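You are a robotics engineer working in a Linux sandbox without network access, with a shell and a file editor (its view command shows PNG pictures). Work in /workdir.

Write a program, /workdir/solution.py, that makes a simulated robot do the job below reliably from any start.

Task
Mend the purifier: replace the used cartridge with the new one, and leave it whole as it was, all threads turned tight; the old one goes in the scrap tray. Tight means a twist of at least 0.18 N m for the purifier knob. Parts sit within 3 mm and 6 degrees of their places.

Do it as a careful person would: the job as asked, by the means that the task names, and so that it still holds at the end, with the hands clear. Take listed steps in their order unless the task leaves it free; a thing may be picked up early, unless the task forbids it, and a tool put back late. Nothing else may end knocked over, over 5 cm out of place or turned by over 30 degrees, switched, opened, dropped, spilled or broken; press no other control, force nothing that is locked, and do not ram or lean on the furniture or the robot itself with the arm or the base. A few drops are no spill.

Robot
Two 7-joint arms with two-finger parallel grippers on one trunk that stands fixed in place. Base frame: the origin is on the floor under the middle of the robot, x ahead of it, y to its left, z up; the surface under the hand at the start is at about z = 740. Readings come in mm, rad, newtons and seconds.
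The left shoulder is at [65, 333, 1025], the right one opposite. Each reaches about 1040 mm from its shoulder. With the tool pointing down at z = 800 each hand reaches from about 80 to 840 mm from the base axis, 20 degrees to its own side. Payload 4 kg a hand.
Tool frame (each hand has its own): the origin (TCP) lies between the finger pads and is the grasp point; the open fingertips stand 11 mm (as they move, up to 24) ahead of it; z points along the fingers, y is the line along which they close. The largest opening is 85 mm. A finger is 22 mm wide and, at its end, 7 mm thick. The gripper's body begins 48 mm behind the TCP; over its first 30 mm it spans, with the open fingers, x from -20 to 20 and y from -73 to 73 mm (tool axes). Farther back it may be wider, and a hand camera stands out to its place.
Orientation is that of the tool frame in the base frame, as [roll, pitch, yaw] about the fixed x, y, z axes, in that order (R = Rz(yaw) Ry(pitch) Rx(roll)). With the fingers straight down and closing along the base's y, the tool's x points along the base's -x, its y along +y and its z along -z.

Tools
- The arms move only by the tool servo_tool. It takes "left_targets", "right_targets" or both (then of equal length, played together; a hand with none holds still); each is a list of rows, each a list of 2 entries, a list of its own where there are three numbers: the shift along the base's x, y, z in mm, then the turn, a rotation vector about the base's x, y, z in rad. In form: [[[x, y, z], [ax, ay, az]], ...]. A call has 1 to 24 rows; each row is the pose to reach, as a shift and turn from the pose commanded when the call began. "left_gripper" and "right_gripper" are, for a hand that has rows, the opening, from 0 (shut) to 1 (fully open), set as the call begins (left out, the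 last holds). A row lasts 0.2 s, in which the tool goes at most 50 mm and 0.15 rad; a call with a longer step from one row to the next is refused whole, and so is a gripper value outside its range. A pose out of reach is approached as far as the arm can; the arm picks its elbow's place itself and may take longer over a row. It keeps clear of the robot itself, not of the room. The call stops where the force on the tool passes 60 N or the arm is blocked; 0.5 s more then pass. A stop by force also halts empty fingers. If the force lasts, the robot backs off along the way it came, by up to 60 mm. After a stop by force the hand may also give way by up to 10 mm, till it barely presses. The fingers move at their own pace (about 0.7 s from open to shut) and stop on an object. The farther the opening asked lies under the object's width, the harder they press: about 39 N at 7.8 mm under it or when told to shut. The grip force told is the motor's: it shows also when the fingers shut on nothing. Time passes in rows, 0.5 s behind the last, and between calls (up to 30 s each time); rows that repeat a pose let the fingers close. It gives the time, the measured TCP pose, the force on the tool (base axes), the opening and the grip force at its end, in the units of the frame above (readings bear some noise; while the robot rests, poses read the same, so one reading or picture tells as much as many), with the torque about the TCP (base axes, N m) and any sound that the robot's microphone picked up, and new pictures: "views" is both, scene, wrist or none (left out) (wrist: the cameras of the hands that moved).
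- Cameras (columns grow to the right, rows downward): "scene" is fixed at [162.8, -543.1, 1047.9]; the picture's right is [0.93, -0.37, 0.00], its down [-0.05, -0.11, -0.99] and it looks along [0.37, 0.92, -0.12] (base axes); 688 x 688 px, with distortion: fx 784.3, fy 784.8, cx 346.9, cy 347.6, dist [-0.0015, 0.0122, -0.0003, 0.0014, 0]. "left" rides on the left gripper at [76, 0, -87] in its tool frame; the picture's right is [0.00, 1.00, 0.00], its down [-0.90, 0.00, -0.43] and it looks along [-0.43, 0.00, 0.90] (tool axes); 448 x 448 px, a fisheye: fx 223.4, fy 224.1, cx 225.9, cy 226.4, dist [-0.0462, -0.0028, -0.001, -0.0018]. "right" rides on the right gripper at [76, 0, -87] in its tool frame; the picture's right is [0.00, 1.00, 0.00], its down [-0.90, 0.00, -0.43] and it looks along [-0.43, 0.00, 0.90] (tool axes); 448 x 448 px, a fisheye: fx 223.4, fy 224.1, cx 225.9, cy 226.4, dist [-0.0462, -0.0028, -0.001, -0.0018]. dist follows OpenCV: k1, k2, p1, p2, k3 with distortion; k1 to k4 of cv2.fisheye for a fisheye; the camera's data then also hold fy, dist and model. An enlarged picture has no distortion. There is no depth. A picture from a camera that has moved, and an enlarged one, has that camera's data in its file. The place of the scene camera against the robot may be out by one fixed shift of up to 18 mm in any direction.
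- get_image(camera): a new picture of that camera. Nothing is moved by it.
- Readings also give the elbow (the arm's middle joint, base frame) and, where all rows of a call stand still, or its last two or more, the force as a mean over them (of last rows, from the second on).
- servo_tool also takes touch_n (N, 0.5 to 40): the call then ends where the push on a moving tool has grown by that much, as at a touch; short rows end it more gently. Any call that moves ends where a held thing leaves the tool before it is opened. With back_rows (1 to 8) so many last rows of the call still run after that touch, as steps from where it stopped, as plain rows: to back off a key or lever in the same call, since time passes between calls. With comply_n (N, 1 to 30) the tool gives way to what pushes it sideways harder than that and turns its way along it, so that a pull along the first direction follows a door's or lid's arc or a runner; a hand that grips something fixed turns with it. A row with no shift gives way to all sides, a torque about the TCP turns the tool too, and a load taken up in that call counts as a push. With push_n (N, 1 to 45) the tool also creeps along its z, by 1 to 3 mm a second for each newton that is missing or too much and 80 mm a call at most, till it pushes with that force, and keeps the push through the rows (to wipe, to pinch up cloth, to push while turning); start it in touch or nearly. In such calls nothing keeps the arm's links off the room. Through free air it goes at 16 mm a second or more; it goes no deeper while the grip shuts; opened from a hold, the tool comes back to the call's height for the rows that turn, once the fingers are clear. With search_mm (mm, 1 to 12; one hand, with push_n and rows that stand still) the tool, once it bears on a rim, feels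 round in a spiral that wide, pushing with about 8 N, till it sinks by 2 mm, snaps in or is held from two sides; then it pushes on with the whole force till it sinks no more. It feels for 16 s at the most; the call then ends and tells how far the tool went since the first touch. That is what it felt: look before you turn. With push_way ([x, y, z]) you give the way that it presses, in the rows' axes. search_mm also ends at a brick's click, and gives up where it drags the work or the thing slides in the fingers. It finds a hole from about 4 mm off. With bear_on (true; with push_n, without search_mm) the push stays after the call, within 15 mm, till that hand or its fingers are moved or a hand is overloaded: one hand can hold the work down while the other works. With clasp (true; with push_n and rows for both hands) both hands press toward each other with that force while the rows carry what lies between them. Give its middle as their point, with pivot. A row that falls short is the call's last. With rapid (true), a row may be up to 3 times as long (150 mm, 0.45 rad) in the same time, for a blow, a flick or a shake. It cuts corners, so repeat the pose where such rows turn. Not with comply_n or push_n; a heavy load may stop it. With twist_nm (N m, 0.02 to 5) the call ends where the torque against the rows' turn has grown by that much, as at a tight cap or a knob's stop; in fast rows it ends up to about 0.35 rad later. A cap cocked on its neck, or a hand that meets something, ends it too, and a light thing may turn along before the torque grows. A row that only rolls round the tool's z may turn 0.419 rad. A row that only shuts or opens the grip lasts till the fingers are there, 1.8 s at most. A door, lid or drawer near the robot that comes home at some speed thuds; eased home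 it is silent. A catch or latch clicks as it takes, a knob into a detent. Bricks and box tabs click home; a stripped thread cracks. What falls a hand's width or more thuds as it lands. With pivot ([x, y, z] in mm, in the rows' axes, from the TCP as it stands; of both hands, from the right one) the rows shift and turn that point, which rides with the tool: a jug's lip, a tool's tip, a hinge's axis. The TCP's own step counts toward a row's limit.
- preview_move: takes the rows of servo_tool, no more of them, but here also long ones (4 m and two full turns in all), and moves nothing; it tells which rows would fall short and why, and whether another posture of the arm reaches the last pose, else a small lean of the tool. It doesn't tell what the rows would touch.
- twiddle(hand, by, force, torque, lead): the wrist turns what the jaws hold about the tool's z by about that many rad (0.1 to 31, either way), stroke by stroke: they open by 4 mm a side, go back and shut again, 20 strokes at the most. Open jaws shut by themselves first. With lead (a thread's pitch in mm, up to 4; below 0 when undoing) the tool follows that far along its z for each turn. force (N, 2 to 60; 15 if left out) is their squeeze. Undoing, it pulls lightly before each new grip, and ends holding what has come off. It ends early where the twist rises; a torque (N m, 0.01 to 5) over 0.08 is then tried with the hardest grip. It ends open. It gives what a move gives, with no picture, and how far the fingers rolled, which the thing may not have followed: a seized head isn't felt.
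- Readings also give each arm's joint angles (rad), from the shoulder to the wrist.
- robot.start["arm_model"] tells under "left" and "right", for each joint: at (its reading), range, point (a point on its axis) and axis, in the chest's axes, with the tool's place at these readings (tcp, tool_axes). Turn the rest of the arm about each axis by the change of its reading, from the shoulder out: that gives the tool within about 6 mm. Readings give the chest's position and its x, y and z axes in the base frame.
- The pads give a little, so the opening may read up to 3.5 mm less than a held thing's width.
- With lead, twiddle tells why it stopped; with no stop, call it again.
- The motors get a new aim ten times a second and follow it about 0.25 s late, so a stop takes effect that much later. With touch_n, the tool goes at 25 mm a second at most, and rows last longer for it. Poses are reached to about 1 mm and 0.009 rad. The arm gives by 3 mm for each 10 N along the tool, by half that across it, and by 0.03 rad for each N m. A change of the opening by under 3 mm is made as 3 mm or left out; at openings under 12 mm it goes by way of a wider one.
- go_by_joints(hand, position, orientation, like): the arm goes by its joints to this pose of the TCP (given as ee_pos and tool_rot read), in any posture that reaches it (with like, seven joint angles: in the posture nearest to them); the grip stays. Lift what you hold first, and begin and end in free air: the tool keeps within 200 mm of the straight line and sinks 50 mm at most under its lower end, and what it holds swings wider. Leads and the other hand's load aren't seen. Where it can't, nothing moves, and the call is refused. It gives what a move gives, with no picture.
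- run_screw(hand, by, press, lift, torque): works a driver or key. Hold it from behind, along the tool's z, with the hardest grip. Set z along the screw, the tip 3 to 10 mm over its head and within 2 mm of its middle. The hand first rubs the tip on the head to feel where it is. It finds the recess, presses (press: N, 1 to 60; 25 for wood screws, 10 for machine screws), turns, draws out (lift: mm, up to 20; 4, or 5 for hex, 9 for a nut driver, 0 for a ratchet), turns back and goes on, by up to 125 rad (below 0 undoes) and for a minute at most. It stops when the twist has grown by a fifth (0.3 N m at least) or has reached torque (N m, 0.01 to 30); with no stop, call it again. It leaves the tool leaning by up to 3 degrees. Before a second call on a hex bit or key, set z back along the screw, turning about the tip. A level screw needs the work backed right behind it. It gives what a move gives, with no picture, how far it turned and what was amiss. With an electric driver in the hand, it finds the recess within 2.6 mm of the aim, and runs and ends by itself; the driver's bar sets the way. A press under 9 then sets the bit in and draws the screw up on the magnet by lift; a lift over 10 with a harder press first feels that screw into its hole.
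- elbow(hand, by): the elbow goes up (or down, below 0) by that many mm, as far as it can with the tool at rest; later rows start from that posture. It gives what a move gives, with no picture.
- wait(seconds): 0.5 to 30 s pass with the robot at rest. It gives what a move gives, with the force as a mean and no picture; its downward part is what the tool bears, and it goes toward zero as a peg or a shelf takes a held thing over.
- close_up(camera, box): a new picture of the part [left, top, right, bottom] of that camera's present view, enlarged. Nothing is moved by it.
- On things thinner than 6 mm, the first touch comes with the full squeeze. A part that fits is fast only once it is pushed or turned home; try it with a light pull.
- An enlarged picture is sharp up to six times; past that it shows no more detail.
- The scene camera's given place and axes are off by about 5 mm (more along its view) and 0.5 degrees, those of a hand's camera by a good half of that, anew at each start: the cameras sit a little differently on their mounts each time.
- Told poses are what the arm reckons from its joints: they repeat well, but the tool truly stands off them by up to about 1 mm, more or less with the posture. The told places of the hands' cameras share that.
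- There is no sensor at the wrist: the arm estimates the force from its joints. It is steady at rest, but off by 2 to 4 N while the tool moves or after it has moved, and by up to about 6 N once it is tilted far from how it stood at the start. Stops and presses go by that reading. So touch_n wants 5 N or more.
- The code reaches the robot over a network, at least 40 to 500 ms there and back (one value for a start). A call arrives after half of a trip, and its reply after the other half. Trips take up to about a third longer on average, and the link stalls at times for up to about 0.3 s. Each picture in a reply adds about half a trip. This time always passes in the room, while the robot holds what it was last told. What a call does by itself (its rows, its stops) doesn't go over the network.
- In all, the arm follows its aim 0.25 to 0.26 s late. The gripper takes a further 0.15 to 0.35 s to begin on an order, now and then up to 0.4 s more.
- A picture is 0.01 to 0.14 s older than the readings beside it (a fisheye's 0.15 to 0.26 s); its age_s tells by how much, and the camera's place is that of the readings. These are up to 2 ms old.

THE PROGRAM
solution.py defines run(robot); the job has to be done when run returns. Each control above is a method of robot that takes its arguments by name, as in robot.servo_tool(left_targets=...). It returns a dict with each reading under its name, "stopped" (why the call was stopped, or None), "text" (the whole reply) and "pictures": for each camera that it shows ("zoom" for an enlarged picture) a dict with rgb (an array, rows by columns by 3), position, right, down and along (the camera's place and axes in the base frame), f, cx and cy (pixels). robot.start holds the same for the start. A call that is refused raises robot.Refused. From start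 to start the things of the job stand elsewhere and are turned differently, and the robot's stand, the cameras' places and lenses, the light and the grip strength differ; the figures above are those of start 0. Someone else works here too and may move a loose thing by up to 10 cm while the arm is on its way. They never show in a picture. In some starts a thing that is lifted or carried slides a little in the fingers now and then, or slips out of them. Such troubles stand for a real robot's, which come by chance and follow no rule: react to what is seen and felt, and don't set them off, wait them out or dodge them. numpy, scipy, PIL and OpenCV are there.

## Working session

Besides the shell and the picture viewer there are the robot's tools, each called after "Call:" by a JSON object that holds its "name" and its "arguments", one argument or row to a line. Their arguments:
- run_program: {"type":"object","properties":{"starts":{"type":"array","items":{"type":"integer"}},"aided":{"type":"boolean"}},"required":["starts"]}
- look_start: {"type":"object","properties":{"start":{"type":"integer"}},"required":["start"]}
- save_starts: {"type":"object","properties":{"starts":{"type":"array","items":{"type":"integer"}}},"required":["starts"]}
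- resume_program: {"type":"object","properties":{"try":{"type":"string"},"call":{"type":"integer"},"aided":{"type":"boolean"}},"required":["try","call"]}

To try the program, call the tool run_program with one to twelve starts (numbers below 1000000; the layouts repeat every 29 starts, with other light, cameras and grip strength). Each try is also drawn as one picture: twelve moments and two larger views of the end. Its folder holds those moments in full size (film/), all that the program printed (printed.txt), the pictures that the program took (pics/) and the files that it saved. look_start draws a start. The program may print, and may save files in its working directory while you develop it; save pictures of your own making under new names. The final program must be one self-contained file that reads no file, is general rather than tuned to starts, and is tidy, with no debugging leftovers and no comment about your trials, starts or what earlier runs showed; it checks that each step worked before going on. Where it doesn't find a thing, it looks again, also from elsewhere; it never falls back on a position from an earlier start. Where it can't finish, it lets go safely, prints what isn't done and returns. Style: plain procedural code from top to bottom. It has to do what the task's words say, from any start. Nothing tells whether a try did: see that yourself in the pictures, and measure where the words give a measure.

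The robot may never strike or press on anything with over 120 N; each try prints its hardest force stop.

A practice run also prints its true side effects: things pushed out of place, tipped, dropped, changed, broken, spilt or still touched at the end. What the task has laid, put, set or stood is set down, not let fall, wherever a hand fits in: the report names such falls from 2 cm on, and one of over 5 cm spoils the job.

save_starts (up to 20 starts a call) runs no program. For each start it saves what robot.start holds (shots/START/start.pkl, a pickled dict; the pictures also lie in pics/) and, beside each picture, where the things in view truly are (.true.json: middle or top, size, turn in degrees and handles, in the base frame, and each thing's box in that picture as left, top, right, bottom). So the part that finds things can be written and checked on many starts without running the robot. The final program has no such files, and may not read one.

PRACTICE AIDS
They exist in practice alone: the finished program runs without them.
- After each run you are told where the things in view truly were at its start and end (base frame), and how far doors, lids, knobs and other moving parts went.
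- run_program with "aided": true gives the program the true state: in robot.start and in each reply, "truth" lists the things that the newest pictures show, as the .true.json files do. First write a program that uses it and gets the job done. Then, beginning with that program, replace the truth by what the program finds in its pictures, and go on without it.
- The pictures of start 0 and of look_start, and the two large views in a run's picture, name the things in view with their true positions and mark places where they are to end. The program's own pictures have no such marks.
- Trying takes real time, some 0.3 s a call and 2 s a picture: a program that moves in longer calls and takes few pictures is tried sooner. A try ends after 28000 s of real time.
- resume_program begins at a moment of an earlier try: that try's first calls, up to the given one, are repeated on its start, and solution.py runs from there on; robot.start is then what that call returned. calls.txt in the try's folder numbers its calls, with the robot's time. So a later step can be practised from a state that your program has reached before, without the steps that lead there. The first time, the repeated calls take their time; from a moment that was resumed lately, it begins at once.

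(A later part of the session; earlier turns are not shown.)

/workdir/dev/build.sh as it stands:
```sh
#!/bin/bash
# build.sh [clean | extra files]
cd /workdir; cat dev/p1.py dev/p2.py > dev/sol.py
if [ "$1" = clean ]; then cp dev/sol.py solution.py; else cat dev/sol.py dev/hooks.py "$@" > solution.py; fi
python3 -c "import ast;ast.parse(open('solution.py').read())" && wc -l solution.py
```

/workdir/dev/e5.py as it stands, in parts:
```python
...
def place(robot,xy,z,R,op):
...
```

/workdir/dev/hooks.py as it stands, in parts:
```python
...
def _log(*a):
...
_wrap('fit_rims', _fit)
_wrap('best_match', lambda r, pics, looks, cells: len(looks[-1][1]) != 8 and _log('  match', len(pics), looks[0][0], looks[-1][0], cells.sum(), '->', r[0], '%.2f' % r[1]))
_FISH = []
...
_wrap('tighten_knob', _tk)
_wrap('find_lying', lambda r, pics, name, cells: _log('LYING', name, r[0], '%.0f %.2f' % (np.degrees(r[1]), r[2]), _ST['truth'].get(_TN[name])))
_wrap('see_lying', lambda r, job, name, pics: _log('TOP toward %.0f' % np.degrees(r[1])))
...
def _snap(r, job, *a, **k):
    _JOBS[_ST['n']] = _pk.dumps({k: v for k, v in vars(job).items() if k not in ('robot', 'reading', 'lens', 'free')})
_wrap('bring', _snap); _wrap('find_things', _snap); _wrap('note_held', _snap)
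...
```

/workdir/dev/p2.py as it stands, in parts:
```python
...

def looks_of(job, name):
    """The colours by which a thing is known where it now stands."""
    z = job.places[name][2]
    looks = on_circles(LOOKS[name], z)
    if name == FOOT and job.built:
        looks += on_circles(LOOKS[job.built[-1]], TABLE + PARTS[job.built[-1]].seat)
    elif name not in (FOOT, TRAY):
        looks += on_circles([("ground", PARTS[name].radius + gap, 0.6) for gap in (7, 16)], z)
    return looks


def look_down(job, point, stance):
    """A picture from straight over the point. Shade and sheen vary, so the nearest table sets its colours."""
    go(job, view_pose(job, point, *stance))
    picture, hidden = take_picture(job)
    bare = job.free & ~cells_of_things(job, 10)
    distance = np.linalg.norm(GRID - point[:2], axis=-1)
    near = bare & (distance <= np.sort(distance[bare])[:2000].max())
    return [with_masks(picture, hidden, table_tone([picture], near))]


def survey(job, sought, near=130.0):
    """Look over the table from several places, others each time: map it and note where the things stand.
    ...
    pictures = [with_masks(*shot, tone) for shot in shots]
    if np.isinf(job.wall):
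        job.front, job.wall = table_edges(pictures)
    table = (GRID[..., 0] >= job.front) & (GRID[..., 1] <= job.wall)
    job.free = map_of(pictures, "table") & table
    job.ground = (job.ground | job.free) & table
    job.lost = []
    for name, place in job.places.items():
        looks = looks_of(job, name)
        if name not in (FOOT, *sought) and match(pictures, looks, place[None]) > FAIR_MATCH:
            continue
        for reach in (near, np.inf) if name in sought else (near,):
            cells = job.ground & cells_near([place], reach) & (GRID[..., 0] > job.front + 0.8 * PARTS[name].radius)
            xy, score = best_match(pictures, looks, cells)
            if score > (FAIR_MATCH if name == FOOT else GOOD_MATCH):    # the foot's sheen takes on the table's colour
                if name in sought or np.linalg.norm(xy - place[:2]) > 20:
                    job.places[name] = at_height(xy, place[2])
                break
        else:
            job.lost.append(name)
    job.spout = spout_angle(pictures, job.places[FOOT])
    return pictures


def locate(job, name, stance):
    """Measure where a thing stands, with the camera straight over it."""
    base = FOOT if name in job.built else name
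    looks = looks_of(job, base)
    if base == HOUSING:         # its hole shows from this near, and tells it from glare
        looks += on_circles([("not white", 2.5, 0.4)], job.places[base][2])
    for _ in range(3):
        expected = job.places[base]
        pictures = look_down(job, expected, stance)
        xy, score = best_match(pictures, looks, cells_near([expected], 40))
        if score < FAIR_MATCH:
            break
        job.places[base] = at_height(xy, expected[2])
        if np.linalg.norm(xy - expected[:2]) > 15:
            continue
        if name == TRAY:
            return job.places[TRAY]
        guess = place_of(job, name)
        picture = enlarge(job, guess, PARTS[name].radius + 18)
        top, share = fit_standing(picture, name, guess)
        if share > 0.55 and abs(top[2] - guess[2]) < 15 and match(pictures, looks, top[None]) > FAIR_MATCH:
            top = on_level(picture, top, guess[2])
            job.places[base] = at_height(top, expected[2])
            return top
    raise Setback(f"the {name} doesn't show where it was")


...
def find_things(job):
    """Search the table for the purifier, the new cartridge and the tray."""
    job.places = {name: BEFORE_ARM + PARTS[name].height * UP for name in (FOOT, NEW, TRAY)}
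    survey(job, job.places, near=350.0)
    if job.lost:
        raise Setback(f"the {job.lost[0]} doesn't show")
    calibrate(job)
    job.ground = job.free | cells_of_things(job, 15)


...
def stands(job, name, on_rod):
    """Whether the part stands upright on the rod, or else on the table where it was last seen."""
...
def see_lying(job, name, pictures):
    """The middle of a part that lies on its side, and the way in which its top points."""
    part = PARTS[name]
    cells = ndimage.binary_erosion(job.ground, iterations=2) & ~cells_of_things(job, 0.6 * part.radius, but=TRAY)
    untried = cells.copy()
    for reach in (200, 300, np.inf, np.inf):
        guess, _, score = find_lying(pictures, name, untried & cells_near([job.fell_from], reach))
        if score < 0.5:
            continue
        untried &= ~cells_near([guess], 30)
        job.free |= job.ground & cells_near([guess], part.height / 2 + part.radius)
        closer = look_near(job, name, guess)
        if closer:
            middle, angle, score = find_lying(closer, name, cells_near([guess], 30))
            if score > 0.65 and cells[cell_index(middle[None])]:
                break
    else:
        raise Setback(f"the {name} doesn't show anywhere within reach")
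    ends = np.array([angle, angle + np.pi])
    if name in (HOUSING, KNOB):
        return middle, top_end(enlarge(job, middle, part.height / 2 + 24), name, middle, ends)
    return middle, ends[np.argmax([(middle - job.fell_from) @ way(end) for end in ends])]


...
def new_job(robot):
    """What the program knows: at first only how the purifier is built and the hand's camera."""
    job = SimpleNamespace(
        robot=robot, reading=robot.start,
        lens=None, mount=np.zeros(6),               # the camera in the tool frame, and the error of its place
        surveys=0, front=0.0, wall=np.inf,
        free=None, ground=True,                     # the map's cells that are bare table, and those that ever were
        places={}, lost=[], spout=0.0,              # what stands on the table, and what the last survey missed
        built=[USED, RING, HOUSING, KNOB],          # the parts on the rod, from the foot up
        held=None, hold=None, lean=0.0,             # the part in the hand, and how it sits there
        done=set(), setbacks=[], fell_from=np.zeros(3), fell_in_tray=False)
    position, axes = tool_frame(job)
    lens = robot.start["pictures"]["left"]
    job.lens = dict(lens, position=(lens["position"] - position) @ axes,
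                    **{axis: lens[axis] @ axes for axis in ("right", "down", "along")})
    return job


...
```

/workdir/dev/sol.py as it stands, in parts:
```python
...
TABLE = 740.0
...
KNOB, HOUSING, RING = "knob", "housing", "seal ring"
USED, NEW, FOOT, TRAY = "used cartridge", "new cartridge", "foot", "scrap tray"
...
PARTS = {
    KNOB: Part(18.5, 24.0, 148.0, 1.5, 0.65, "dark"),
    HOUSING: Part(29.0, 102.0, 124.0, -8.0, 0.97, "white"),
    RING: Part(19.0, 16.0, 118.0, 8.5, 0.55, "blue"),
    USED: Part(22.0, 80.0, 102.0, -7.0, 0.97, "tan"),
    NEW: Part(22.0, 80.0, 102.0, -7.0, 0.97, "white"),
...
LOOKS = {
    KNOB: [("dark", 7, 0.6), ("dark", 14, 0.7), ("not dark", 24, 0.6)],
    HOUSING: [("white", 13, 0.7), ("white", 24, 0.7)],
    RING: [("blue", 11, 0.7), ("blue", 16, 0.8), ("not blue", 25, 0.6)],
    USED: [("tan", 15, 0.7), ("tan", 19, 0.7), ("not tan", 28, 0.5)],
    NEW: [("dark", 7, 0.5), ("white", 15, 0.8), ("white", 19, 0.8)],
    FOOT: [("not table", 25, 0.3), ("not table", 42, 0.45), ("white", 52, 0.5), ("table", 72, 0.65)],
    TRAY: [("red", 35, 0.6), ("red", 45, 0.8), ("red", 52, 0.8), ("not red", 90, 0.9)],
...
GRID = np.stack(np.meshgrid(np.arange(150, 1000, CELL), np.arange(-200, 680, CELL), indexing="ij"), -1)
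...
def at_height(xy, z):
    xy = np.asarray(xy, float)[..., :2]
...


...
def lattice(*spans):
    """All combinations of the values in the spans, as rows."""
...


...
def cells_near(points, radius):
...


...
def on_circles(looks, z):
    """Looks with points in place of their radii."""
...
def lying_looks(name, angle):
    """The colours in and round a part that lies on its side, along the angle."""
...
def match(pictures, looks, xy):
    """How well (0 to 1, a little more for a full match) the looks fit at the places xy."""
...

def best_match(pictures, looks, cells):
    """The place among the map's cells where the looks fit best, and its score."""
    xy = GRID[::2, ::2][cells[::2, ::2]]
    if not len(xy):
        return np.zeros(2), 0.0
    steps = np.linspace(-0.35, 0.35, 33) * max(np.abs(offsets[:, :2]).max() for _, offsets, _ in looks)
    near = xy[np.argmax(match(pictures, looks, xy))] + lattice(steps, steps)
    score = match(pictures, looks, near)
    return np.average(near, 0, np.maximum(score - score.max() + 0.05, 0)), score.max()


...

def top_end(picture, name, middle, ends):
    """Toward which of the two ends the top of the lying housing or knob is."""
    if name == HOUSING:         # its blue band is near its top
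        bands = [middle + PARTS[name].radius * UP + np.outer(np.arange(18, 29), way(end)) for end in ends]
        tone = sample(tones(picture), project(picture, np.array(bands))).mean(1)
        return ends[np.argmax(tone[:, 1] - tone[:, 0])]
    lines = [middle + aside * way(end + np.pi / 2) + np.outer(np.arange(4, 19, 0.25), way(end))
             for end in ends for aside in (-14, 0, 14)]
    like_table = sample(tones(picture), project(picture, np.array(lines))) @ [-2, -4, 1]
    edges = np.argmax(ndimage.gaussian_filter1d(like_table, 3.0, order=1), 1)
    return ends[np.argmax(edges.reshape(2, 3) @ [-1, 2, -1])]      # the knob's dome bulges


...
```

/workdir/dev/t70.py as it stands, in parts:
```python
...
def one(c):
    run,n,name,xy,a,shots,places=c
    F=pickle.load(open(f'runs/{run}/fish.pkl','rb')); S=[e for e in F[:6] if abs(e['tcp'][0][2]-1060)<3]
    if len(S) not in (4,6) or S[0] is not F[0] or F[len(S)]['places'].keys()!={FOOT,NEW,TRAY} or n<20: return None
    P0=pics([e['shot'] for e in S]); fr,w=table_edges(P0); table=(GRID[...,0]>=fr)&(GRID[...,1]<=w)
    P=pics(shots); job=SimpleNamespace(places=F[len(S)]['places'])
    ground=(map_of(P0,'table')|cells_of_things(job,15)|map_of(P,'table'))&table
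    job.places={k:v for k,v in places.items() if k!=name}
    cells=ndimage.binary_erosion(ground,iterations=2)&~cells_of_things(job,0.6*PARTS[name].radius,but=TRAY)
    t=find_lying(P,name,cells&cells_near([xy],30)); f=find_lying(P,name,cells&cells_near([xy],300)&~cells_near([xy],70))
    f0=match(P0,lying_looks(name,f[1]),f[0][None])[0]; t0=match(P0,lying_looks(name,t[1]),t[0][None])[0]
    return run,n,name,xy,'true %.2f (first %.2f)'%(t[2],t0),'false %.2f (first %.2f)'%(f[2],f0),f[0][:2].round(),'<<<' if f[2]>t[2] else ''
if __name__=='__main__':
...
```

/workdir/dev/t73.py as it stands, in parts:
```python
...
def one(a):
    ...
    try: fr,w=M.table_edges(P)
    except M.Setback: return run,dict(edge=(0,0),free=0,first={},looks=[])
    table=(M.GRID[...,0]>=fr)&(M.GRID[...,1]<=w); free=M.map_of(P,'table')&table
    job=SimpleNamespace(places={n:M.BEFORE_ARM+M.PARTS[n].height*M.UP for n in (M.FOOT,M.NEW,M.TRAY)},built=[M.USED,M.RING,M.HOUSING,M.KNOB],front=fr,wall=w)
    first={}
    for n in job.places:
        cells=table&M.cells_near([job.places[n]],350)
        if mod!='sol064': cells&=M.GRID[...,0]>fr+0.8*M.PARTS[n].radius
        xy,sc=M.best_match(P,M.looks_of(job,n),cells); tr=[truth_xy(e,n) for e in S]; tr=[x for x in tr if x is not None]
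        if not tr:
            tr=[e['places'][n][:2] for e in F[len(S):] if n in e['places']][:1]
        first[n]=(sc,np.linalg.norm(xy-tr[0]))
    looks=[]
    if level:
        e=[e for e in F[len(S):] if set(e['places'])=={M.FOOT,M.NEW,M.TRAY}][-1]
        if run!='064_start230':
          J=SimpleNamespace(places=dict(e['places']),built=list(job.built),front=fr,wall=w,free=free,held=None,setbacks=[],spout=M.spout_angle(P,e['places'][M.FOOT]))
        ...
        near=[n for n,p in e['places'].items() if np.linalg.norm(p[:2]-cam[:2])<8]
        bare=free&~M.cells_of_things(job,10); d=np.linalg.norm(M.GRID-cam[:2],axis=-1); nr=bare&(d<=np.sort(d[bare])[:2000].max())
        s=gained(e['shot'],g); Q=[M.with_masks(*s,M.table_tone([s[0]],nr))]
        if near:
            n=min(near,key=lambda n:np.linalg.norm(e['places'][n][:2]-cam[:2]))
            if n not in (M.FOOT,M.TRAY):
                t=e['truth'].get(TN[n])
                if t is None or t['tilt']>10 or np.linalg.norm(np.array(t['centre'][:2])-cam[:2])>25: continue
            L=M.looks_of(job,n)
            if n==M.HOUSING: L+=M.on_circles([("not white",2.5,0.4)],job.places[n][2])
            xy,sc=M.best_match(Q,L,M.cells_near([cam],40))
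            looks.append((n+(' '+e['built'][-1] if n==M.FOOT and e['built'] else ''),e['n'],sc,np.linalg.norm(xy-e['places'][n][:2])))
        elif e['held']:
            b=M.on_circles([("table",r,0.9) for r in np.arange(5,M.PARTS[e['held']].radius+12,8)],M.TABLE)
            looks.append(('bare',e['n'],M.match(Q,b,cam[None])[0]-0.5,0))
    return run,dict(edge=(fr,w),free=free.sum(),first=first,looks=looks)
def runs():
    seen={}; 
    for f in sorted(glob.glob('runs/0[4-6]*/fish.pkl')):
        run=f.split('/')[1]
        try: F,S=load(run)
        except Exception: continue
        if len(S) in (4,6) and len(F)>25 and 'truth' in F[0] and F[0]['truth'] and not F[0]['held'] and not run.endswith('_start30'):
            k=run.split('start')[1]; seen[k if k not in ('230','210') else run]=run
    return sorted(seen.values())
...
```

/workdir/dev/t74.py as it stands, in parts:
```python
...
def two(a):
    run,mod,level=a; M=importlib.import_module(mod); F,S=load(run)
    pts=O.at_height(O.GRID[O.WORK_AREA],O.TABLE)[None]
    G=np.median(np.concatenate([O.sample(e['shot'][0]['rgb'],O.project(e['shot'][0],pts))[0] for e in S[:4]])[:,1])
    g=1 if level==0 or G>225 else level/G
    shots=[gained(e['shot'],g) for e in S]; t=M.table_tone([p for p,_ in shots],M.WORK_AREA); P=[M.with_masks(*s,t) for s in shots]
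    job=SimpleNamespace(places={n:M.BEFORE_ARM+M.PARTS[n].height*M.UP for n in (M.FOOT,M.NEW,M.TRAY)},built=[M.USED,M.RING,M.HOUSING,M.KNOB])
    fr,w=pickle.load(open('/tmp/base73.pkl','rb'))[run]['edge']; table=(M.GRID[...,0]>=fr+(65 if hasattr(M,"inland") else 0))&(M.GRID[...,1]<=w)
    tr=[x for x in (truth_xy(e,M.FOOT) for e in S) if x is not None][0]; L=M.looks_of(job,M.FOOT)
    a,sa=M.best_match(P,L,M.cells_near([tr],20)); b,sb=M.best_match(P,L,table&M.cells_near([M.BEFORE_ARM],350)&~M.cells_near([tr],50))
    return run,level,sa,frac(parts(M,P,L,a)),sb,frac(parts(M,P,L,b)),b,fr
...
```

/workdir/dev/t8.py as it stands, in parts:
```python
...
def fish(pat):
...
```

```bash
cd /workdir; cp dev/sol.py dev/sol065.py; python3 - <<'E'
def rep(a,b):
    global s
    assert s.count(a)==1,a; s=s.replace(a,b)
s=open('dev/p1.py').read()
rep('FOOT: [("not table", 25, 0.3), ("not table", 42, 0.45),','FOOT: [("not table", 42, 0.45),')
a=s.index('def best_match'); b=s.index('def top_end')
s=s[:a]+'''def best_match(pictures, looks, cells, before=()):
    """The place among the map's cells where the looks fit best, and its score.

    What already looked like that in the pictures from before counts less.
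    """
    def scores(xy):
        return match(pictures, looks, xy) - 0.3 * match(before, looks, xy)

    rough = GRID[::2, ::2][cells[::2, ::2]]
    if not len(rough):
        return np.zeros(2), 0.0
    steps = np.linspace(-0.35, 0.35, 33) * max(np.abs(offsets[:, :2]).max() for _, offsets, _ in looks)
    near = rough[np.argmax(scores(rough))] + lattice(steps, steps)
    score = scores(near)
    return np.average(near, 0, np.maximum(score - score.max() + 0.05, 0)), score.max()


def find_lying(pictures, name, cells, before=()):
    """Where among the cells a part lies on its side: its middle, the angle of its axis, the score."""
    angles = np.radians(np.arange(0, 180, 7.5))
    places, scores = zip(*(best_match(pictures, lying_looks(name, angle), cells, before) for angle in angles))
    middle = places[np.argmax(scores)]
    weights = np.maximum(np.array(scores) - max(scores) + 0.03, 0) * (np.linalg.norm(places - middle, axis=1) < 15)
    return at_height(middle, TABLE + PARTS[name].radius), np.angle(weights @ np.exp(2j * angles)) / 2, max(scores)


'''+s[b:]
open('dev/p1.py','w').write(s)
s=open('dev/p2.py').read()
a=s.index('def looks_of'); b=s.index('def look_down')
s=s[:a]+'''def looks_of(job, name, from_near):
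    """The colours by which a thing is known where it now stands."""
    z = job.places[name][2]
    looks = on_circles(LOOKS[name], z)
    if name not in (FOOT, TRAY):
        looks += on_circles([("ground", PARTS[name].radius + gap, 0.6) for gap in (7, 16)], z)
    if name == FOOT and job.built:
        looks += on_circles(LOOKS[job.built[-1]], TABLE + PARTS[job.built[-1]].seat)
    elif name == FOOT and not from_near:    # the dark middles of foot and housing tell them from glare
        looks += on_circles([("dark", 6, 0.4)], z)
    elif name == HOUSING and from_near:
        looks += on_circles([("not white", 2.5, 0.4)], z)
    return looks


'''+s[b:]
rep('''        looks = looks_of(job, name)
        if name not in (FOOT, *sought) and match''','''        looks = looks_of(job, name, from_near=False)
        if name not in sought and match''')
rep('''                if name in sought or np.linalg.norm(xy - place[:2]) > 20:
                    job.places[name] = at_height(xy, place[2])
''','''                job.places[name] = at_height(xy, place[2])
''')
rep('''    looks = looks_of(job, base)
    if base == HOUSING:         # its hole shows from this near, and tells it from glare
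        looks += on_circles([("not white", 2.5, 0.4)], job.places[base][2])
''','''    looks = looks_of(job, base, from_near=True)
''')
rep("    survey(job, job.places, near=350.0)\n","    job.untouched = survey(job, job.places, near=350.0)\n")
rep('''    for reach in (200, 300, np.inf, np.inf):
        guess, _, score = find_lying(pictures, name, untried & cells_near([job.fell_from], reach))
''','''    for reach in (150, 250, 250, np.inf, np.inf):
        guess, _, score = find_lying(pictures, name, untried & cells_near([job.fell_from], reach), job.untouched)
''')
rep('''        surveys=0, front=0.0, wall=np.inf,
''','''        surveys=0, untouched=[],                    # how often it has looked round, and its pictures from before the work
        front=0.0, wall=np.inf,
''')
open('dev/p2.py','w').write(s)
s=open('dev/hooks.py').read()
rep("lambda r, pics, looks, cells: len(","lambda r, pics, looks, cells, *a: len(")
rep("lambda r, pics, name, cells: _log('LYING'","lambda r, pics, name, cells, *a: _log('LYING'")
rep("('robot', 'reading', 'lens', 'free')","('robot', 'reading', 'lens', 'free', 'untouched')")
open('dev/hooks.py','w').write(s)
s=open('dev/t73.py').read()
rep("M.best_match(P,M.looks_of(job,n),cells)","M.best_match(P,M.looks_of(job,n,False),cells)")
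rep("""            L=M.looks_of(job,n)
            if n==M.HOUSING: L+=M.on_circles([("not white",2.5,0.4)],job.places[n][2])
""","""            L=M.looks_of(job,n,True)
""")
rep("glob.glob('runs/0[4-6]*/fish.pkl')","[f for f in glob.glob('runs/0[4-6]*/fish.pkl') if f<'runs/065']")
open('dev/t73.py','w').write(s)
s=open('dev/t74.py').read()
rep("L=M.looks_of(job,M.FOOT)","L=M.looks_of(job,M.FOOT,False)"); rep('(65 if hasattr(M,"inland") else 0)','52')
open('dev/t74.py','w').write(s)
s=open('dev/t70.py').read()
rep("t=find_lying(P,name,cells&cells_near([xy],30)); f=find_lying(P,name,cells&cells_near([xy],300)&~cells_near([xy],70))","t=find_lying(P,name,cells&cells_near([xy],30),P0); f=find_lying(P,name,cells&cells_near([xy],300)&~cells_near([xy],70),P0)")
rep("f[0][:2].round(),","f[0][:2].round(),'err',(t[0][:2]-xy).round(),")
open('dev/t70.py','w').write(s)
E
dev/build.sh; awk 'length>120{print FILENAME": "FNR}' dev/p1.py dev/p2.py; python3 dev/t74.py sol 0,235,260; python3 dev/t64.py; time python3 dev/t70.py
```

```text
1348 solution.py
dev/p2.py: 805
start219 235 1.02 [0.91 0.9  0.83 1.   1.   0.73] | 0.76 [0.48 0.48 0.59 0.77 0.64 0.68] [412. 234.] 351
0 min [0.35 0.5  0.71 0.59 0.49 0.66] p10 [0.63 0.66 0.8  0.87 0.78 0.72] med [0.9  0.88 0.87 0.95 0.94 0.8 ] fails 0
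235 min [0.35 0.5  0.56 0.59 0.49 0.66] p10 [0.6  0.66 0.72 0.86 0.76 0.72] med [0.9  0.87 0.85 0.95 0.93 0.8 ] fails 0
260 min [0.35 0.47 0.65 0.65 0.62 0.63] p10 [0.44 0.52 0.71 0.82 0.72 0.71] med [0.57 0.68 0.86 0.94 0.9  0.8 ] fails 0
384 157
018_start38 140 new cartridge [594. 171.] true 1.02 (first 0.07) false 0.87 (first 0.00) [614.  38.] err [-1. -1.] 
018_start39 213 housing [485. 115.] true 0.99 (first 0.00) false 0.87 (first 0.00) [350.   6.] err [-8. -5.] 
040_start30 138 new cartridge [568. 209.] true 1.05 (first 0.00) false 0.94 (first 0.00) [554. -36.] err [-0.  0.] 
044_start112 52 knob [414. 248.] true 0.92 (first 0.00) false 0.39 (first 0.15) [452.  -6.] err [ 3. -1.] 
044_start112 115 knob [479. 258.] true 0.97 (first 0.00) false 0.36 (first 0.26) [712. 170.] err [-0.  1.] 
058_start230 201 seal ring [545. 518.] true 0.99 (first 0.00) false 0.00 (first 0.00) [408. 256.] err [  0. -10.] 
058_start230 240 seal ring [468. 455.] true 0.99 (first 0.00) false 0.00 (first 0.00) [408. 166.] err [ 4. -7.] 
058_start230 279 seal ring [543. 488.] true 1.00 (first 0.00) false 0.00 (first 0.00) [408. 226.] err [0. 1.] 
058_start230 309 seal ring [522. 431.] true 1.00 (first 0.00) false 0.00 (first 0.00) [408. 154.] err [ 0. -1.] 
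058_start230 575 knob [510. 256.] true 0.62 (first 0.00) false 0.38 (first 0.00) [688. 440.] err [1. 7.] 
059_start1010 80 knob [396. 261.] true 0.99 (first 0.00) false 0.33 (first 0.02) [538. 486.] err [-0. -2.] 
059_start1010 120 knob [546.  85.] true 1.00 (first 0.00) false 0.65 (first 0.60) [ 516. -195.] err [2. 1.] 
059_start1010 160 knob [377. 232.] true 1.04 (first 0.00) false 0.59 (first 0.26) [348. -57.] err [-2.  1.] 
059_start1038 51 knob [325. 482.] true 0.86 (first 0.00) false 0.48 (first 0.49) [544. 363.] err [5. 1.] 
059_start211 248 knob [478. 206.] true 0.93 (first 0.00) false 0.49 (first 0.09) [513. -59.] err [1. 0.] 
060_start1038 28 knob [352. 447.] true 0.80 (first 0.00) false 0.56 (first 0.17) [529. 363.] err [5. 3.] 
060_start1038 61 knob [378. 407.] true 0.91 (first 0.00) false 0.53 (first 0.16) [526. 366.] err [5. 2.] 
060_start1038 101 knob [522. 226.] true 0.87 (first 0.00) false 0.45 (first 0.52) [497. -62.] err [3. 1.] 
060_start1038 141 knob [377. 306.] true 0.96 (first 0.00) false 0.61 (first 0.08) [526. 356.] err [1. 0.] 
060_start1038 182 knob [566. 130.] true 0.97 (first 0.00) false 0.74 (first 0.90) [ 514. -142.] err [2. 5.] 
062_start1038 59 new cartridge [249. 472.] true 1.00 (first 0.00) false 0.68 (first 0.68) [544. 548.] err [-4. -3.] 
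062_start1038 104 new cartridge [515. 202.] true 1.04 (first 0.00) false 0.74 (first 0.80) [643. 415.] err [ 0. -2.] 
062_start1038 198 new cartridge [236. 388.] true 1.00 (first 0.01) false 0.80 (first 0.61) [194. 519.] err [-6.  4.] 
062_start1038 235 new cartridge [245. 356.] true 1.02 (first 0.00) false 0.87 (first 0.10) [202. 537.] err [-6.  1.] 
062_start1038 317 new cartridge [552. 255.] true 1.04 (first 0.00) false 0.77 (first 0.61) [651. 546.] err [1. 2.] 
062_start1038 360 new cartridge [568. 122.] true 1.04 (first 0.00) false 0.72 (first 0.81) [646. 415.] err [ 1. -4.] 
062_start1038 401 new cartridge [443. 271.] true 1.05 (first 0.00) false 0.69 (first 0.86) [581. 544.] err [-1.  1.] 
062_start1039 57 new cartridge [251. 260.] true 1.04 (first 0.00) false 0.77 (first 0.43) [446. 479.] err [-3. -0.] 
062_start1039 104 new cartridge [533. 222.] true 1.03 (first 0.02) false 0.76 (first 0.46) [308.  79.] err [ 1. -1.] 
062_start1043 55 new cartridge [312. 222.] true 1.03 (first 0.00) false 0.79 (first 0.50) [289. -65.] err [-3.  2.] 
062_start1043 96 new cartridge [409. 183.] true 1.04 (first 0.00) false 0.96 (first 0.05) [ 309. -115.] err [-5. -1.] 
062_start1043 207 new cartridge [280. 184.] true 1.01 (first 0.00) false 0.92 (first 0.18) [ 302. -117.] err [-8. -1.] 
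062_start1043 248 new cartridge [431. 239.] true 1.05 (first 0.00) false 0.77 (first 0.43) [307. -31.] err [-1.  0.] 
063_start1032 111 new cartridge [584. 227.] true 1.04 (first 0.00) false 0.79 (first 0.56) [396.  -7.] err [-1.  0.] 
063_start1038 67 new cartridge [237. 483.] true 1.00 (first 0.00) false 0.69 (first 0.67) [347. 533.] err [ 5. -7.] 
063_start1038 102 new cartridge [283. 424.] true 1.03 (first 0.00) false 0.87 (first 0.13) [215. 535.] err [-1.  2.] 
063_start1038 134 new cartridge [311. 388.] true 1.03 (first 0.00) false 0.66 (first 0.81) [479. 532.] err [1. 1.] 
063_start1038 174 new cartridge [532. 227.] true 1.04 (first 0.00) false 0.74 (first 0.83) [656.  77.] err [0. 2.] 
063_start1038 252 new cartridge [223. 385.] true 1.03 (first 0.00) false 0.83 (first 0.51) [193. 533.] err [-5.  1.] 
063_start1038 289 new cartridge [293. 505.] true 0.97 (first 0.09) false 0.80 (first 0.49) [372. 543.] err [ 2. -5.] 
063_start1038 323 new cartridge [327. 490.] true 1.01 (first 0.01) false 0.91 (first 0.02) [218. 536.] err [3. 1.] 
063_start1038 357 new cartridge [355. 463.] true 1.02 (first 0.00) false 0.78 (first 0.52) [605. 546.] err [2. 3.] 
063_start1038 390 new cartridge [379. 432.] true 1.01 (first 0.00) false 0.80 (first 0.53) [202. 517.] err [2. 3.] 
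063_start1038 432 new cartridge [428. 275.] true 1.04 (first 0.00) false 0.85 (first 0.30) [503. 540.] err [-2.  1.] 
063_start1039 56 new cartridge [248. 262.] true 1.05 (first 0.00) false 0.75 (first 0.53) [381.   2.] err [-5.  1.] 
063_start1039 102 new cartridge [532. 200.] true 1.04 (first 0.00) false 0.73 (first 0.45) [309.  84.] err [ 2. -1.] 
063_start1045 77 new cartridge [235. 426.] true 1.00 (first 0.00) false 0.81 (first 0.30) [539. 484.] err [ 7. -2.] 
063_start1045 131 new cartridge [270. 404.] true 1.03 (first 0.00) false 0.81 (first 0.33) [211. 488.] err [1. 2.] 
063_start1045 176 new cartridge [305. 381.] true 1.03 (first 0.00) false 0.76 (first 0.49) [259. 487.] err [1. 2.] 
063_start1045 219 new cartridge [337. 357.] true 1.03 (first 0.00) false 0.80 (first 0.32) [539. 483.] err [2. 2.] 
063_start1045 297 new cartridge [257. 316.] true 1.05 (first 0.00) false 0.76 (first 0.37) [201. 473.] err [-3.  1.] 
063_start1045 344 new cartridge [408. 239.] true 1.05 (first 0.00) false 0.82 (first 0.30) [540. 484.] err [1. 2.] 
063_start1045 385 new cartridge [323. 144.] true 1.05 (first 0.00) false 0.69 (first 0.77) [381.  80.] err [-6. -2.] 
063_start1045 426 new cartridge [523. 199.] true 1.05 (first 0.00) false 0.74 (first 0.23) [509. 492.] err [1. 1.] 
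063_start1045 460 new cartridge [558. 205.] true 1.04 (first 0.00) false 0.81 (first 0.30) [540. 484.] err [1. 1.] 
063_start1046 57 new cartridge [236. 290.] true 1.03 (first 0.00) false 0.74 (first 0.44) [394. 486.] err [ 0. -3.] 
063_start1046 105 new cartridge [513. 222.] true 1.05 (first 0.00) false 0.82 (first 0.00) [797. 344.] err [-1.  0.] 
063_start1048 57 new cartridge [394. 229.] true 1.02 (first 0.00) false 0.78 (first 0.62) [387. -19.] err [-0.  1.] 
063_start1048 93 new cartridge [522.  88.] true 1.03 (first 0.00) false 0.96 (first 0.08) [378. -50.] err [ 2. -0.] 
064_start1045 82 housing [249. 149.] true 1.00 (first 0.00) false 0.76 (first 0.00) [222. 191.] err [-4. -1.] 
064_start1045 138 housing [275.  74.] true 1.03 (first 0.00) false 0.96 (first 0.00) [234.  36.] err [ -3. -10.] 
065_start230 210 new cartridge [780. 265.] true 0.89 (first 0.00) false 0.94 (first 0.27) [887. 444.] err [ 4. -0.] <<<
065_start230 292 new cartridge [737. 272.] true 0.82 (first 0.00) false 0.93 (first 0.19) [876. 389.] err [-2. 11.] <<<
065_start230 354 new cartridge [463. 489.] true 1.01 (first 0.00) false 0.85 (first 0.05) [537. 215.] err [-8.  2.] 
real	2m14.073s
user	4m19.956s
sys	0m2.004s
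```

```bash
cd /workdir; python3 - <<'E'
def rep(a,b):
    global s
    assert s.count(a)==1,a; s=s.replace(a,b)
s=open('dev/p2.py').read()
rep("# how often it has looked round, and its pictures from before the work","# how often it has looked round, and its first pictures")
rep("    for reach in (150, 250, 250, np.inf, np.inf):\n","    for reach, least in ((100, 0.8), (250, 0.5), (250, 0.5), (np.inf, 0.5), (np.inf, 0.5)):\n")
rep("        if score < 0.5:\n            continue\n","        if score < least:\n            continue\n")
open('dev/p2.py','w').write(s)
E
dev/build.sh; awk 'length>120{print FILENAME": "FNR}' dev/p1.py dev/p2.py; time python3 dev/t73.py sol 0,250 | cut -c1-600; grep -v '^ *[0-9]* *[0-9.]*     ' runs/065_start230/log.txt | sed -n '/BROUGHT used/,$p' | grep -v 'STANCE\|choose_st\|SURVEY\|match' | sed 's/array//g; s/  */ /g' | cut -c1-200 | sed -n '/^326/,$p' | head -60
```

```text
1348 solution.py
== sol level 0: 40 runs; free ratio pct [0.99 0.99 1.   1.01] edge off 0 first bad 0
  edge []
  first []
  bare: 3/120 bad, p5 0.55; foot: 0/46 bad, p5 0.97; foot housing: 3/133 bad, p5 0.94; foot knob: 20/135 bad, p5 0.09; foot new cartridge: 2/78 bad, p5 0.65; foot seal ring: 4/113 bad, p5 1.04; foot used cartridge: 0/41 bad, p5 1.04; housing: 0/81 bad, p5 1.04; knob: 0/87 bad, p5 1.05; new cartridge: 0/42 bad, p5 1.04; scrap tray: 0/129 bad, p5 1.05; seal ring: 0/85 bad, p5 1.05; used cartridge: 0/54 bad, p5 1.05
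  bad [('foot knob', '044_start112', 69, 0.1, 39), ('foot knob', '044_start112', 132, 0.09, 46), ('foot knob', '058_start230', 427, 0.16, 48), ('foot knob', '058_start230', 445, 0.17, 43), ('foot knob', '058_start230', 493, 0.06, 48), ('foot knob', '058_start230', 592, 0.03, 29), ('foot knob', '059_start1010', 13, 1.05, 17), ('foot knob', '059_start1010', 97, 0.02, 17), ('foot knob', '059_start1010', 137, 0.02, 28), ('foot knob', '059_start1010', 177, 0.02, 34), ('foot knob', '064_start230', 26, 0.18, 40), ('foot knob', '064_start230', 28, 0.09, 31), ('foot knob', '064_start230', 39, 0.34, 40)
064_start1045 the table has no free spot for the housing
== sol level 250: 40 runs; free ratio pct [0.21 0.58 0.86 1.04] edge off 0 first bad 0
  edge []
  first []
  bare: 41/120 bad, p5 -0.50; foot: 0/46 bad, p5 0.97; foot housing: 10/133 bad, p5 0.80; foot knob: 20/135 bad, p5 0.08; foot new cartridge: 2/78 bad, p5 0.64; foot seal ring: 4/113 bad, p5 1.02; foot used cartridge: 0/41 bad, p5 1.03; housing: 2/81 bad, p5 1.00; knob: 0/87 bad, p5 1.02; new cartridge: 1/42 bad, p5 1.01; plan: 1/39 bad, p5 1.00; scrap tray: 0/129 bad, p5 1.05; seal ring: 0/85 bad, p5 1.04; used cartridge: 0/54 bad, p5 1.05
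real	1m54.590s
user	3m39.964s
sys	0m3.936s
```

Call:
{"name": "run_program", "arguments": {
  "starts": [230,1010,1048,1046,219],
  "aided": true
}}

```text
start 230: the program ran to its end; ended at 700 s after 272 calls; force stops 0; side effects: wp knob on the floor; picture: runs/066_start230/film.png
truly, at the start (base frame, mm): purifier foot middle [652.0, 185.0, 808.0], turned -124.0 degrees; new cartridge middle [805.0, 353.0, 780.0], turned -108.0 degrees; purifier housing middle [644.0, 201.0, 813.0], turned -124.0 degrees; purifier knob middle [644.0, 201.0, 876.0], turned -124.0 degrees; scrap tray top [686.0, 413.0, 744.0], turned -77.0 degrees; water pump middle [547.0, -145.0, 766.0], turned -90.0 degrees; water basin middle [597.0, -15.0, 760.0], turned -90.0 degrees
truly, at the end (base frame, mm): purifier foot middle [652.0, 185.0, 808.0], turned -124.0 degrees; new cartridge middle [805.0, 353.0, 780.0], turned -108.0 degrees; purifier housing middle [644.0, 201.0, 813.0], turned -124.0 degrees; purifier knob middle [-825.0, 113.0, 18.0], turned 128.0 degrees; scrap tray top [686.0, 413.0, 744.0], turned -77.0 degrees; water basin middle [597.0, -15.0, 760.0], turned -90.0 degrees; noodle strainer middle [769.0, -15.0, 761.0], turned -90.0 degrees; battery middle [707.0, -110.0, 765.0], turned -90.0 degrees; battery cover middle [642.0, -145.0, 755.0], turned -90.0 degrees; water pump middle [547.0, -145.0, 766.0], turned -90.0 degrees; dipping cup middle [782.0, -118.0, 762.0], turned -90.0 degrees; battery middle [707.0, -180.0, 765.0], turned -90.0 degrees; scrap tray middle [686.0, 413.0, 755.0], turned -77.0 degrees; pump spout middle [778.0, -186.0, 753.0], turned 80.0 degrees; leaflet middle [957.0, 316.0, 873.0], turned -89.0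 degrees
Setback: the spot for the knob doesn't look free
Setback: the spot for the knob doesn't look free
Setback: the knob slipped out of the fingers
Setback: the knob doesn't show anywhere within reach
Setback: the knob doesn't show anywhere within reach
Setback: the knob doesn't show anywhere within reach
Setback: the knob doesn't show anywhere within reach
Setback: the knob doesn't show anywhere within reach
Stopped, as the knob doesn't show anywhere within reach. Not done: knob to the table, housing to the table, seal ring to the table, used cartridge to the scrap tray, new cartridge to the foot, seal ring to the foot, housing to the foot, knob to the foot
no arm contact

start 1010: the program ran to its end; ended at 817 s after 274 calls; force stops 0; side effects: none; picture: runs/066_start1010/film.png
truly, at the start (base frame, mm): purifier foot middle [388.0, 60.0, 808.0], turned -114.0 degrees; new cartridge middle [496.0, 249.0, 780.0], turned -101.0 degrees; purifier housing middle [377.0, 74.0, 813.0], turned -114.0 degrees; purifier knob middle [377.0, 74.0, 876.0], turned -114.0 degrees; scrap tray top [472.0, 392.0, 744.0], turned -177.0 degrees; water basin middle [397.0, -115.0, 760.0], turned -90.0 degrees; noodle strainer middle [569.0, -115.0, 761.0], turned -90.0 degrees; battery middle [507.0, -210.0, 765.0], turned -90.0 degrees; scrap tray middle [472.0, 392.0, 755.0], turned -177.0 degrees; water pump middle [347.0, -245.0, 766.0], turned -90.0 degrees; battery cover middle [442.0, -245.0, 755.0], turned -90.0 degrees; dipping cup middle [582.0, -218.0, 762.0], turned -90.0 degrees; battery middle [507.0, -280.0, 765.0], turned -90.0 degrees; pump spout middle [578.0, -287.0, 753.0], turned 80.0 degrees
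truly, at the end (base frame, mm): purifier foot middle [388.0, 60.0, 808.0], turned -114.0 degrees; purifier housing middle [377.0, 74.0, 813.0], turned -108.0 degrees; purifier knob middle [377.0, 74.0, 876.0], turned 120.0 degrees; used cartridge middle [473.0, 392.0, 784.0], turned -62.0 degrees; scrap tray top [472.0, 392.0, 744.0], turned -177.0 degrees; scrap tray middle [472.0, 392.0, 755.0], turned -177.0 degrees; battery cover middle [442.0, -245.0, 755.0], turned -90.0 degrees; water pump middle [347.0, -245.0, 766.0], turned -90.0 degrees; battery middle [507.0, -280.0, 765.0], turned -90.0 degrees; leaflet middle [747.0, 200.0, 873.0], turned -95.0 degrees; battery middle [507.0, -210.0, 765.0], turned -90.0 degrees; water basin middle [397.0, -115.0, 760.0], turned -90.0 degrees; pump spout middle [578.0, -287.0, 753.0], turned 80.0 degrees; dipping cup middle [582.0, -218.0, 762.0], turned -90.0 degrees
Done: the new cartridge is in, the knob is tight and the used cartridge is in the tray.
no arm contact

start 1048: the program ran to its end; ended at 970 s after 339 calls; force stops 0; side effects: none; picture: runs/066_start1048/film.png
truly, at the start (base frame, mm): purifier foot middle [695.0, 92.0, 808.0], turned -95.0 degrees; new cartridge middle [696.0, 339.0, 780.0], turned -86.0 degrees; purifier housing middle [680.0, 101.0, 813.0], turned -95.0 degrees; purifier knob middle [680.0, 101.0, 876.0], turned -95.0 degrees; scrap tray top [545.0, 388.0, 744.0], turned -12.0 degrees; water pump middle [497.0, -195.0, 766.0], turned -90.0 degrees; water basin middle [547.0, -65.0, 760.0], turned -90.0 degrees; battery cover middle [592.0, -195.0, 755.0], turned -90.0 degrees; battery middle [657.0, -160.0, 765.0], turned -90.0 degrees;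 battery middle [657.0, -230.0, 765.0], turned -90.0 degrees; scrap tray middle [545.0, 388.0, 755.0], turned -12.0 degrees; noodle strainer middle [719.0, -65.0, 761.0], turned -90.0 degrees; dipping cup middle [732.0, -168.0, 762.0], turned -90.0 degrees
truly, at the end (base frame, mm): purifier foot middle [695.0, 92.0, 808.0], turned -95.0 degrees; purifier housing middle [681.0, 101.0, 813.0], turned -37.0 degrees; purifier knob middle [680.0, 101.0, 876.0], turned -38.0 degrees; used cartridge middle [547.0, 389.0, 784.0], turned -69.0 degrees; scrap tray top [546.0, 388.0, 744.0], turned -12.0 degrees; scrap tray middle [546.0, 388.0, 755.0], turned -12.0 degrees; water pump middle [497.0, -195.0, 766.0], turned -90.0 degrees; battery cover middle [592.0, -195.0, 755.0], turned -90.0 degrees
Setback: the knob slipped out of the fingers
Setback: the knob stopped short of its seat
Done: the new cartridge is in, the knob is tight and the used cartridge is in the tray.
no arm contact

start 1046: the program ran to its end; ended at 814 s after 291 calls; force stops 0; side effects: none; picture: runs/066_start1046/film.png
truly, at the start (base frame, mm): purifier foot middle [449.0, 67.0, 808.0], turned -139.0 degrees; new cartridge middle [599.0, 251.0, 780.0], turned -100.0 degrees; purifier housing middle [446.0, 84.0, 813.0], turned -139.0 degrees; purifier knob middle [445.0, 84.0, 876.0], turned -139.0 degrees; scrap tray top [440.0, 375.0, 744.0], turned -18.0 degrees; water basin middle [397.0, -115.0, 760.0], turned -90.0 degrees; battery middle [507.0, -210.0, 765.0], turned -90.0 degrees; noodle strainer middle [569.0, -115.0, 761.0], turned -90.0 degrees; battery cover middle [442.0, -245.0, 755.0], turned -90.0 degrees; scrap tray middle [440.0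, 375.0, 755.0], turned -18.0 degrees; dipping cup middle [582.0, -218.0, 762.0], turned -90.0 degrees; battery middle [507.0, -280.0, 765.0], turned -90.0 degrees; water pump middle [347.0, -245.0, 766.0], turned -90.0 degrees; pump spout middle [578.0, -287.0, 753.0], turned 80.0 degrees
truly, at the end (base frame, mm): purifier foot middle [449.0, 67.0, 808.0], turned -139.0 degrees; purifier housing middle [446.0, 85.0, 813.0], turned -151.0 degrees; purifier knob middle [446.0, 84.0, 876.0], turned -97.0 degrees; used cartridge middle [441.0, 376.0, 784.0], turned -100.0 degrees; scrap tray top [440.0, 375.0, 744.0], turned -18.0 degrees; scrap tray middle [440.0, 375.0, 755.0], turned -18.0 degrees; battery cover middle [442.0, -245.0, 755.0], turned -90.0 degrees; water pump middle [347.0, -245.0, 766.0], turned -90.0 degrees; battery middle [507.0, -280.0, 765.0], turned -90.0 degrees; battery middle [507.0, -210.0, 765.0], turned -90.0 degrees; water basin middle [397.0, -115.0, 760.0], turned -90.0 degrees; pump spout middle [578.0, -287.0, 753.0], turned 80.0 degrees; dipping cup middle [582.0, -218.0, 762.0], turned -90.0 degrees
Setback: the new cartridge doesn't show between the fingers
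Done: the new cartridge is in, the knob is tight and the used cartridge is in the tray.
no arm contact

start 219: the program ran to its end; ended at 868 s after 267 calls; force stops 0; side effects: none; picture: runs/066_start219/film.png
truly, at the start (base frame, mm): purifier foot middle [577.0, 61.0, 808.0], turned -101.0 degrees; new cartridge middle [718.0, 325.0, 780.0], turned -87.0 degrees; purifier housing middle [564.0, 72.0, 813.0], turned -101.0 degrees; purifier knob middle [564.0, 72.0, 876.0], turned -101.0 degrees; scrap tray top [518.0, 348.0, 744.0], turned -68.0 degrees; scrap tray middle [518.0, 348.0, 755.0], turned -68.0 degrees; water basin middle [547.0, -115.0, 760.0], turned -90.0 degrees; water pump middle [497.0, -245.0, 766.0], turned -90.0 degrees; battery cover middle [592.0, -245.0, 755.0], turned -90.0 degrees; battery middle [657.0, -210.0, 765.0], turned -90.0 degrees
truly, at the end (base frame, mm): purifier foot middle [577.0, 61.0, 808.0], turned -101.0 degrees; purifier housing middle [563.0, 71.0, 813.0], turned -101.0 degrees; purifier knob middle [564.0, 72.0, 876.0], turned -40.0 degrees; used cartridge middle [519.0, 349.0, 784.0], turned -72.0 degrees; scrap tray top [518.0, 348.0, 744.0], turned -68.0 degrees; scrap tray middle [518.0, 348.0, 755.0], turned -68.0 degrees; water pump middle [497.0, -245.0, 766.0], turned -90.0 degrees; battery cover middle [592.0, -245.0, 755.0], turned -90.0 degrees; leaflet middle [858.0, 211.0, 873.0], turned -89.0 degrees; water basin middle [547.0, -115.0, 760.0], turned -90.0 degrees
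Done: the new cartridge is in, the knob is tight and the used cartridge is in the tray.
no arm contact
```

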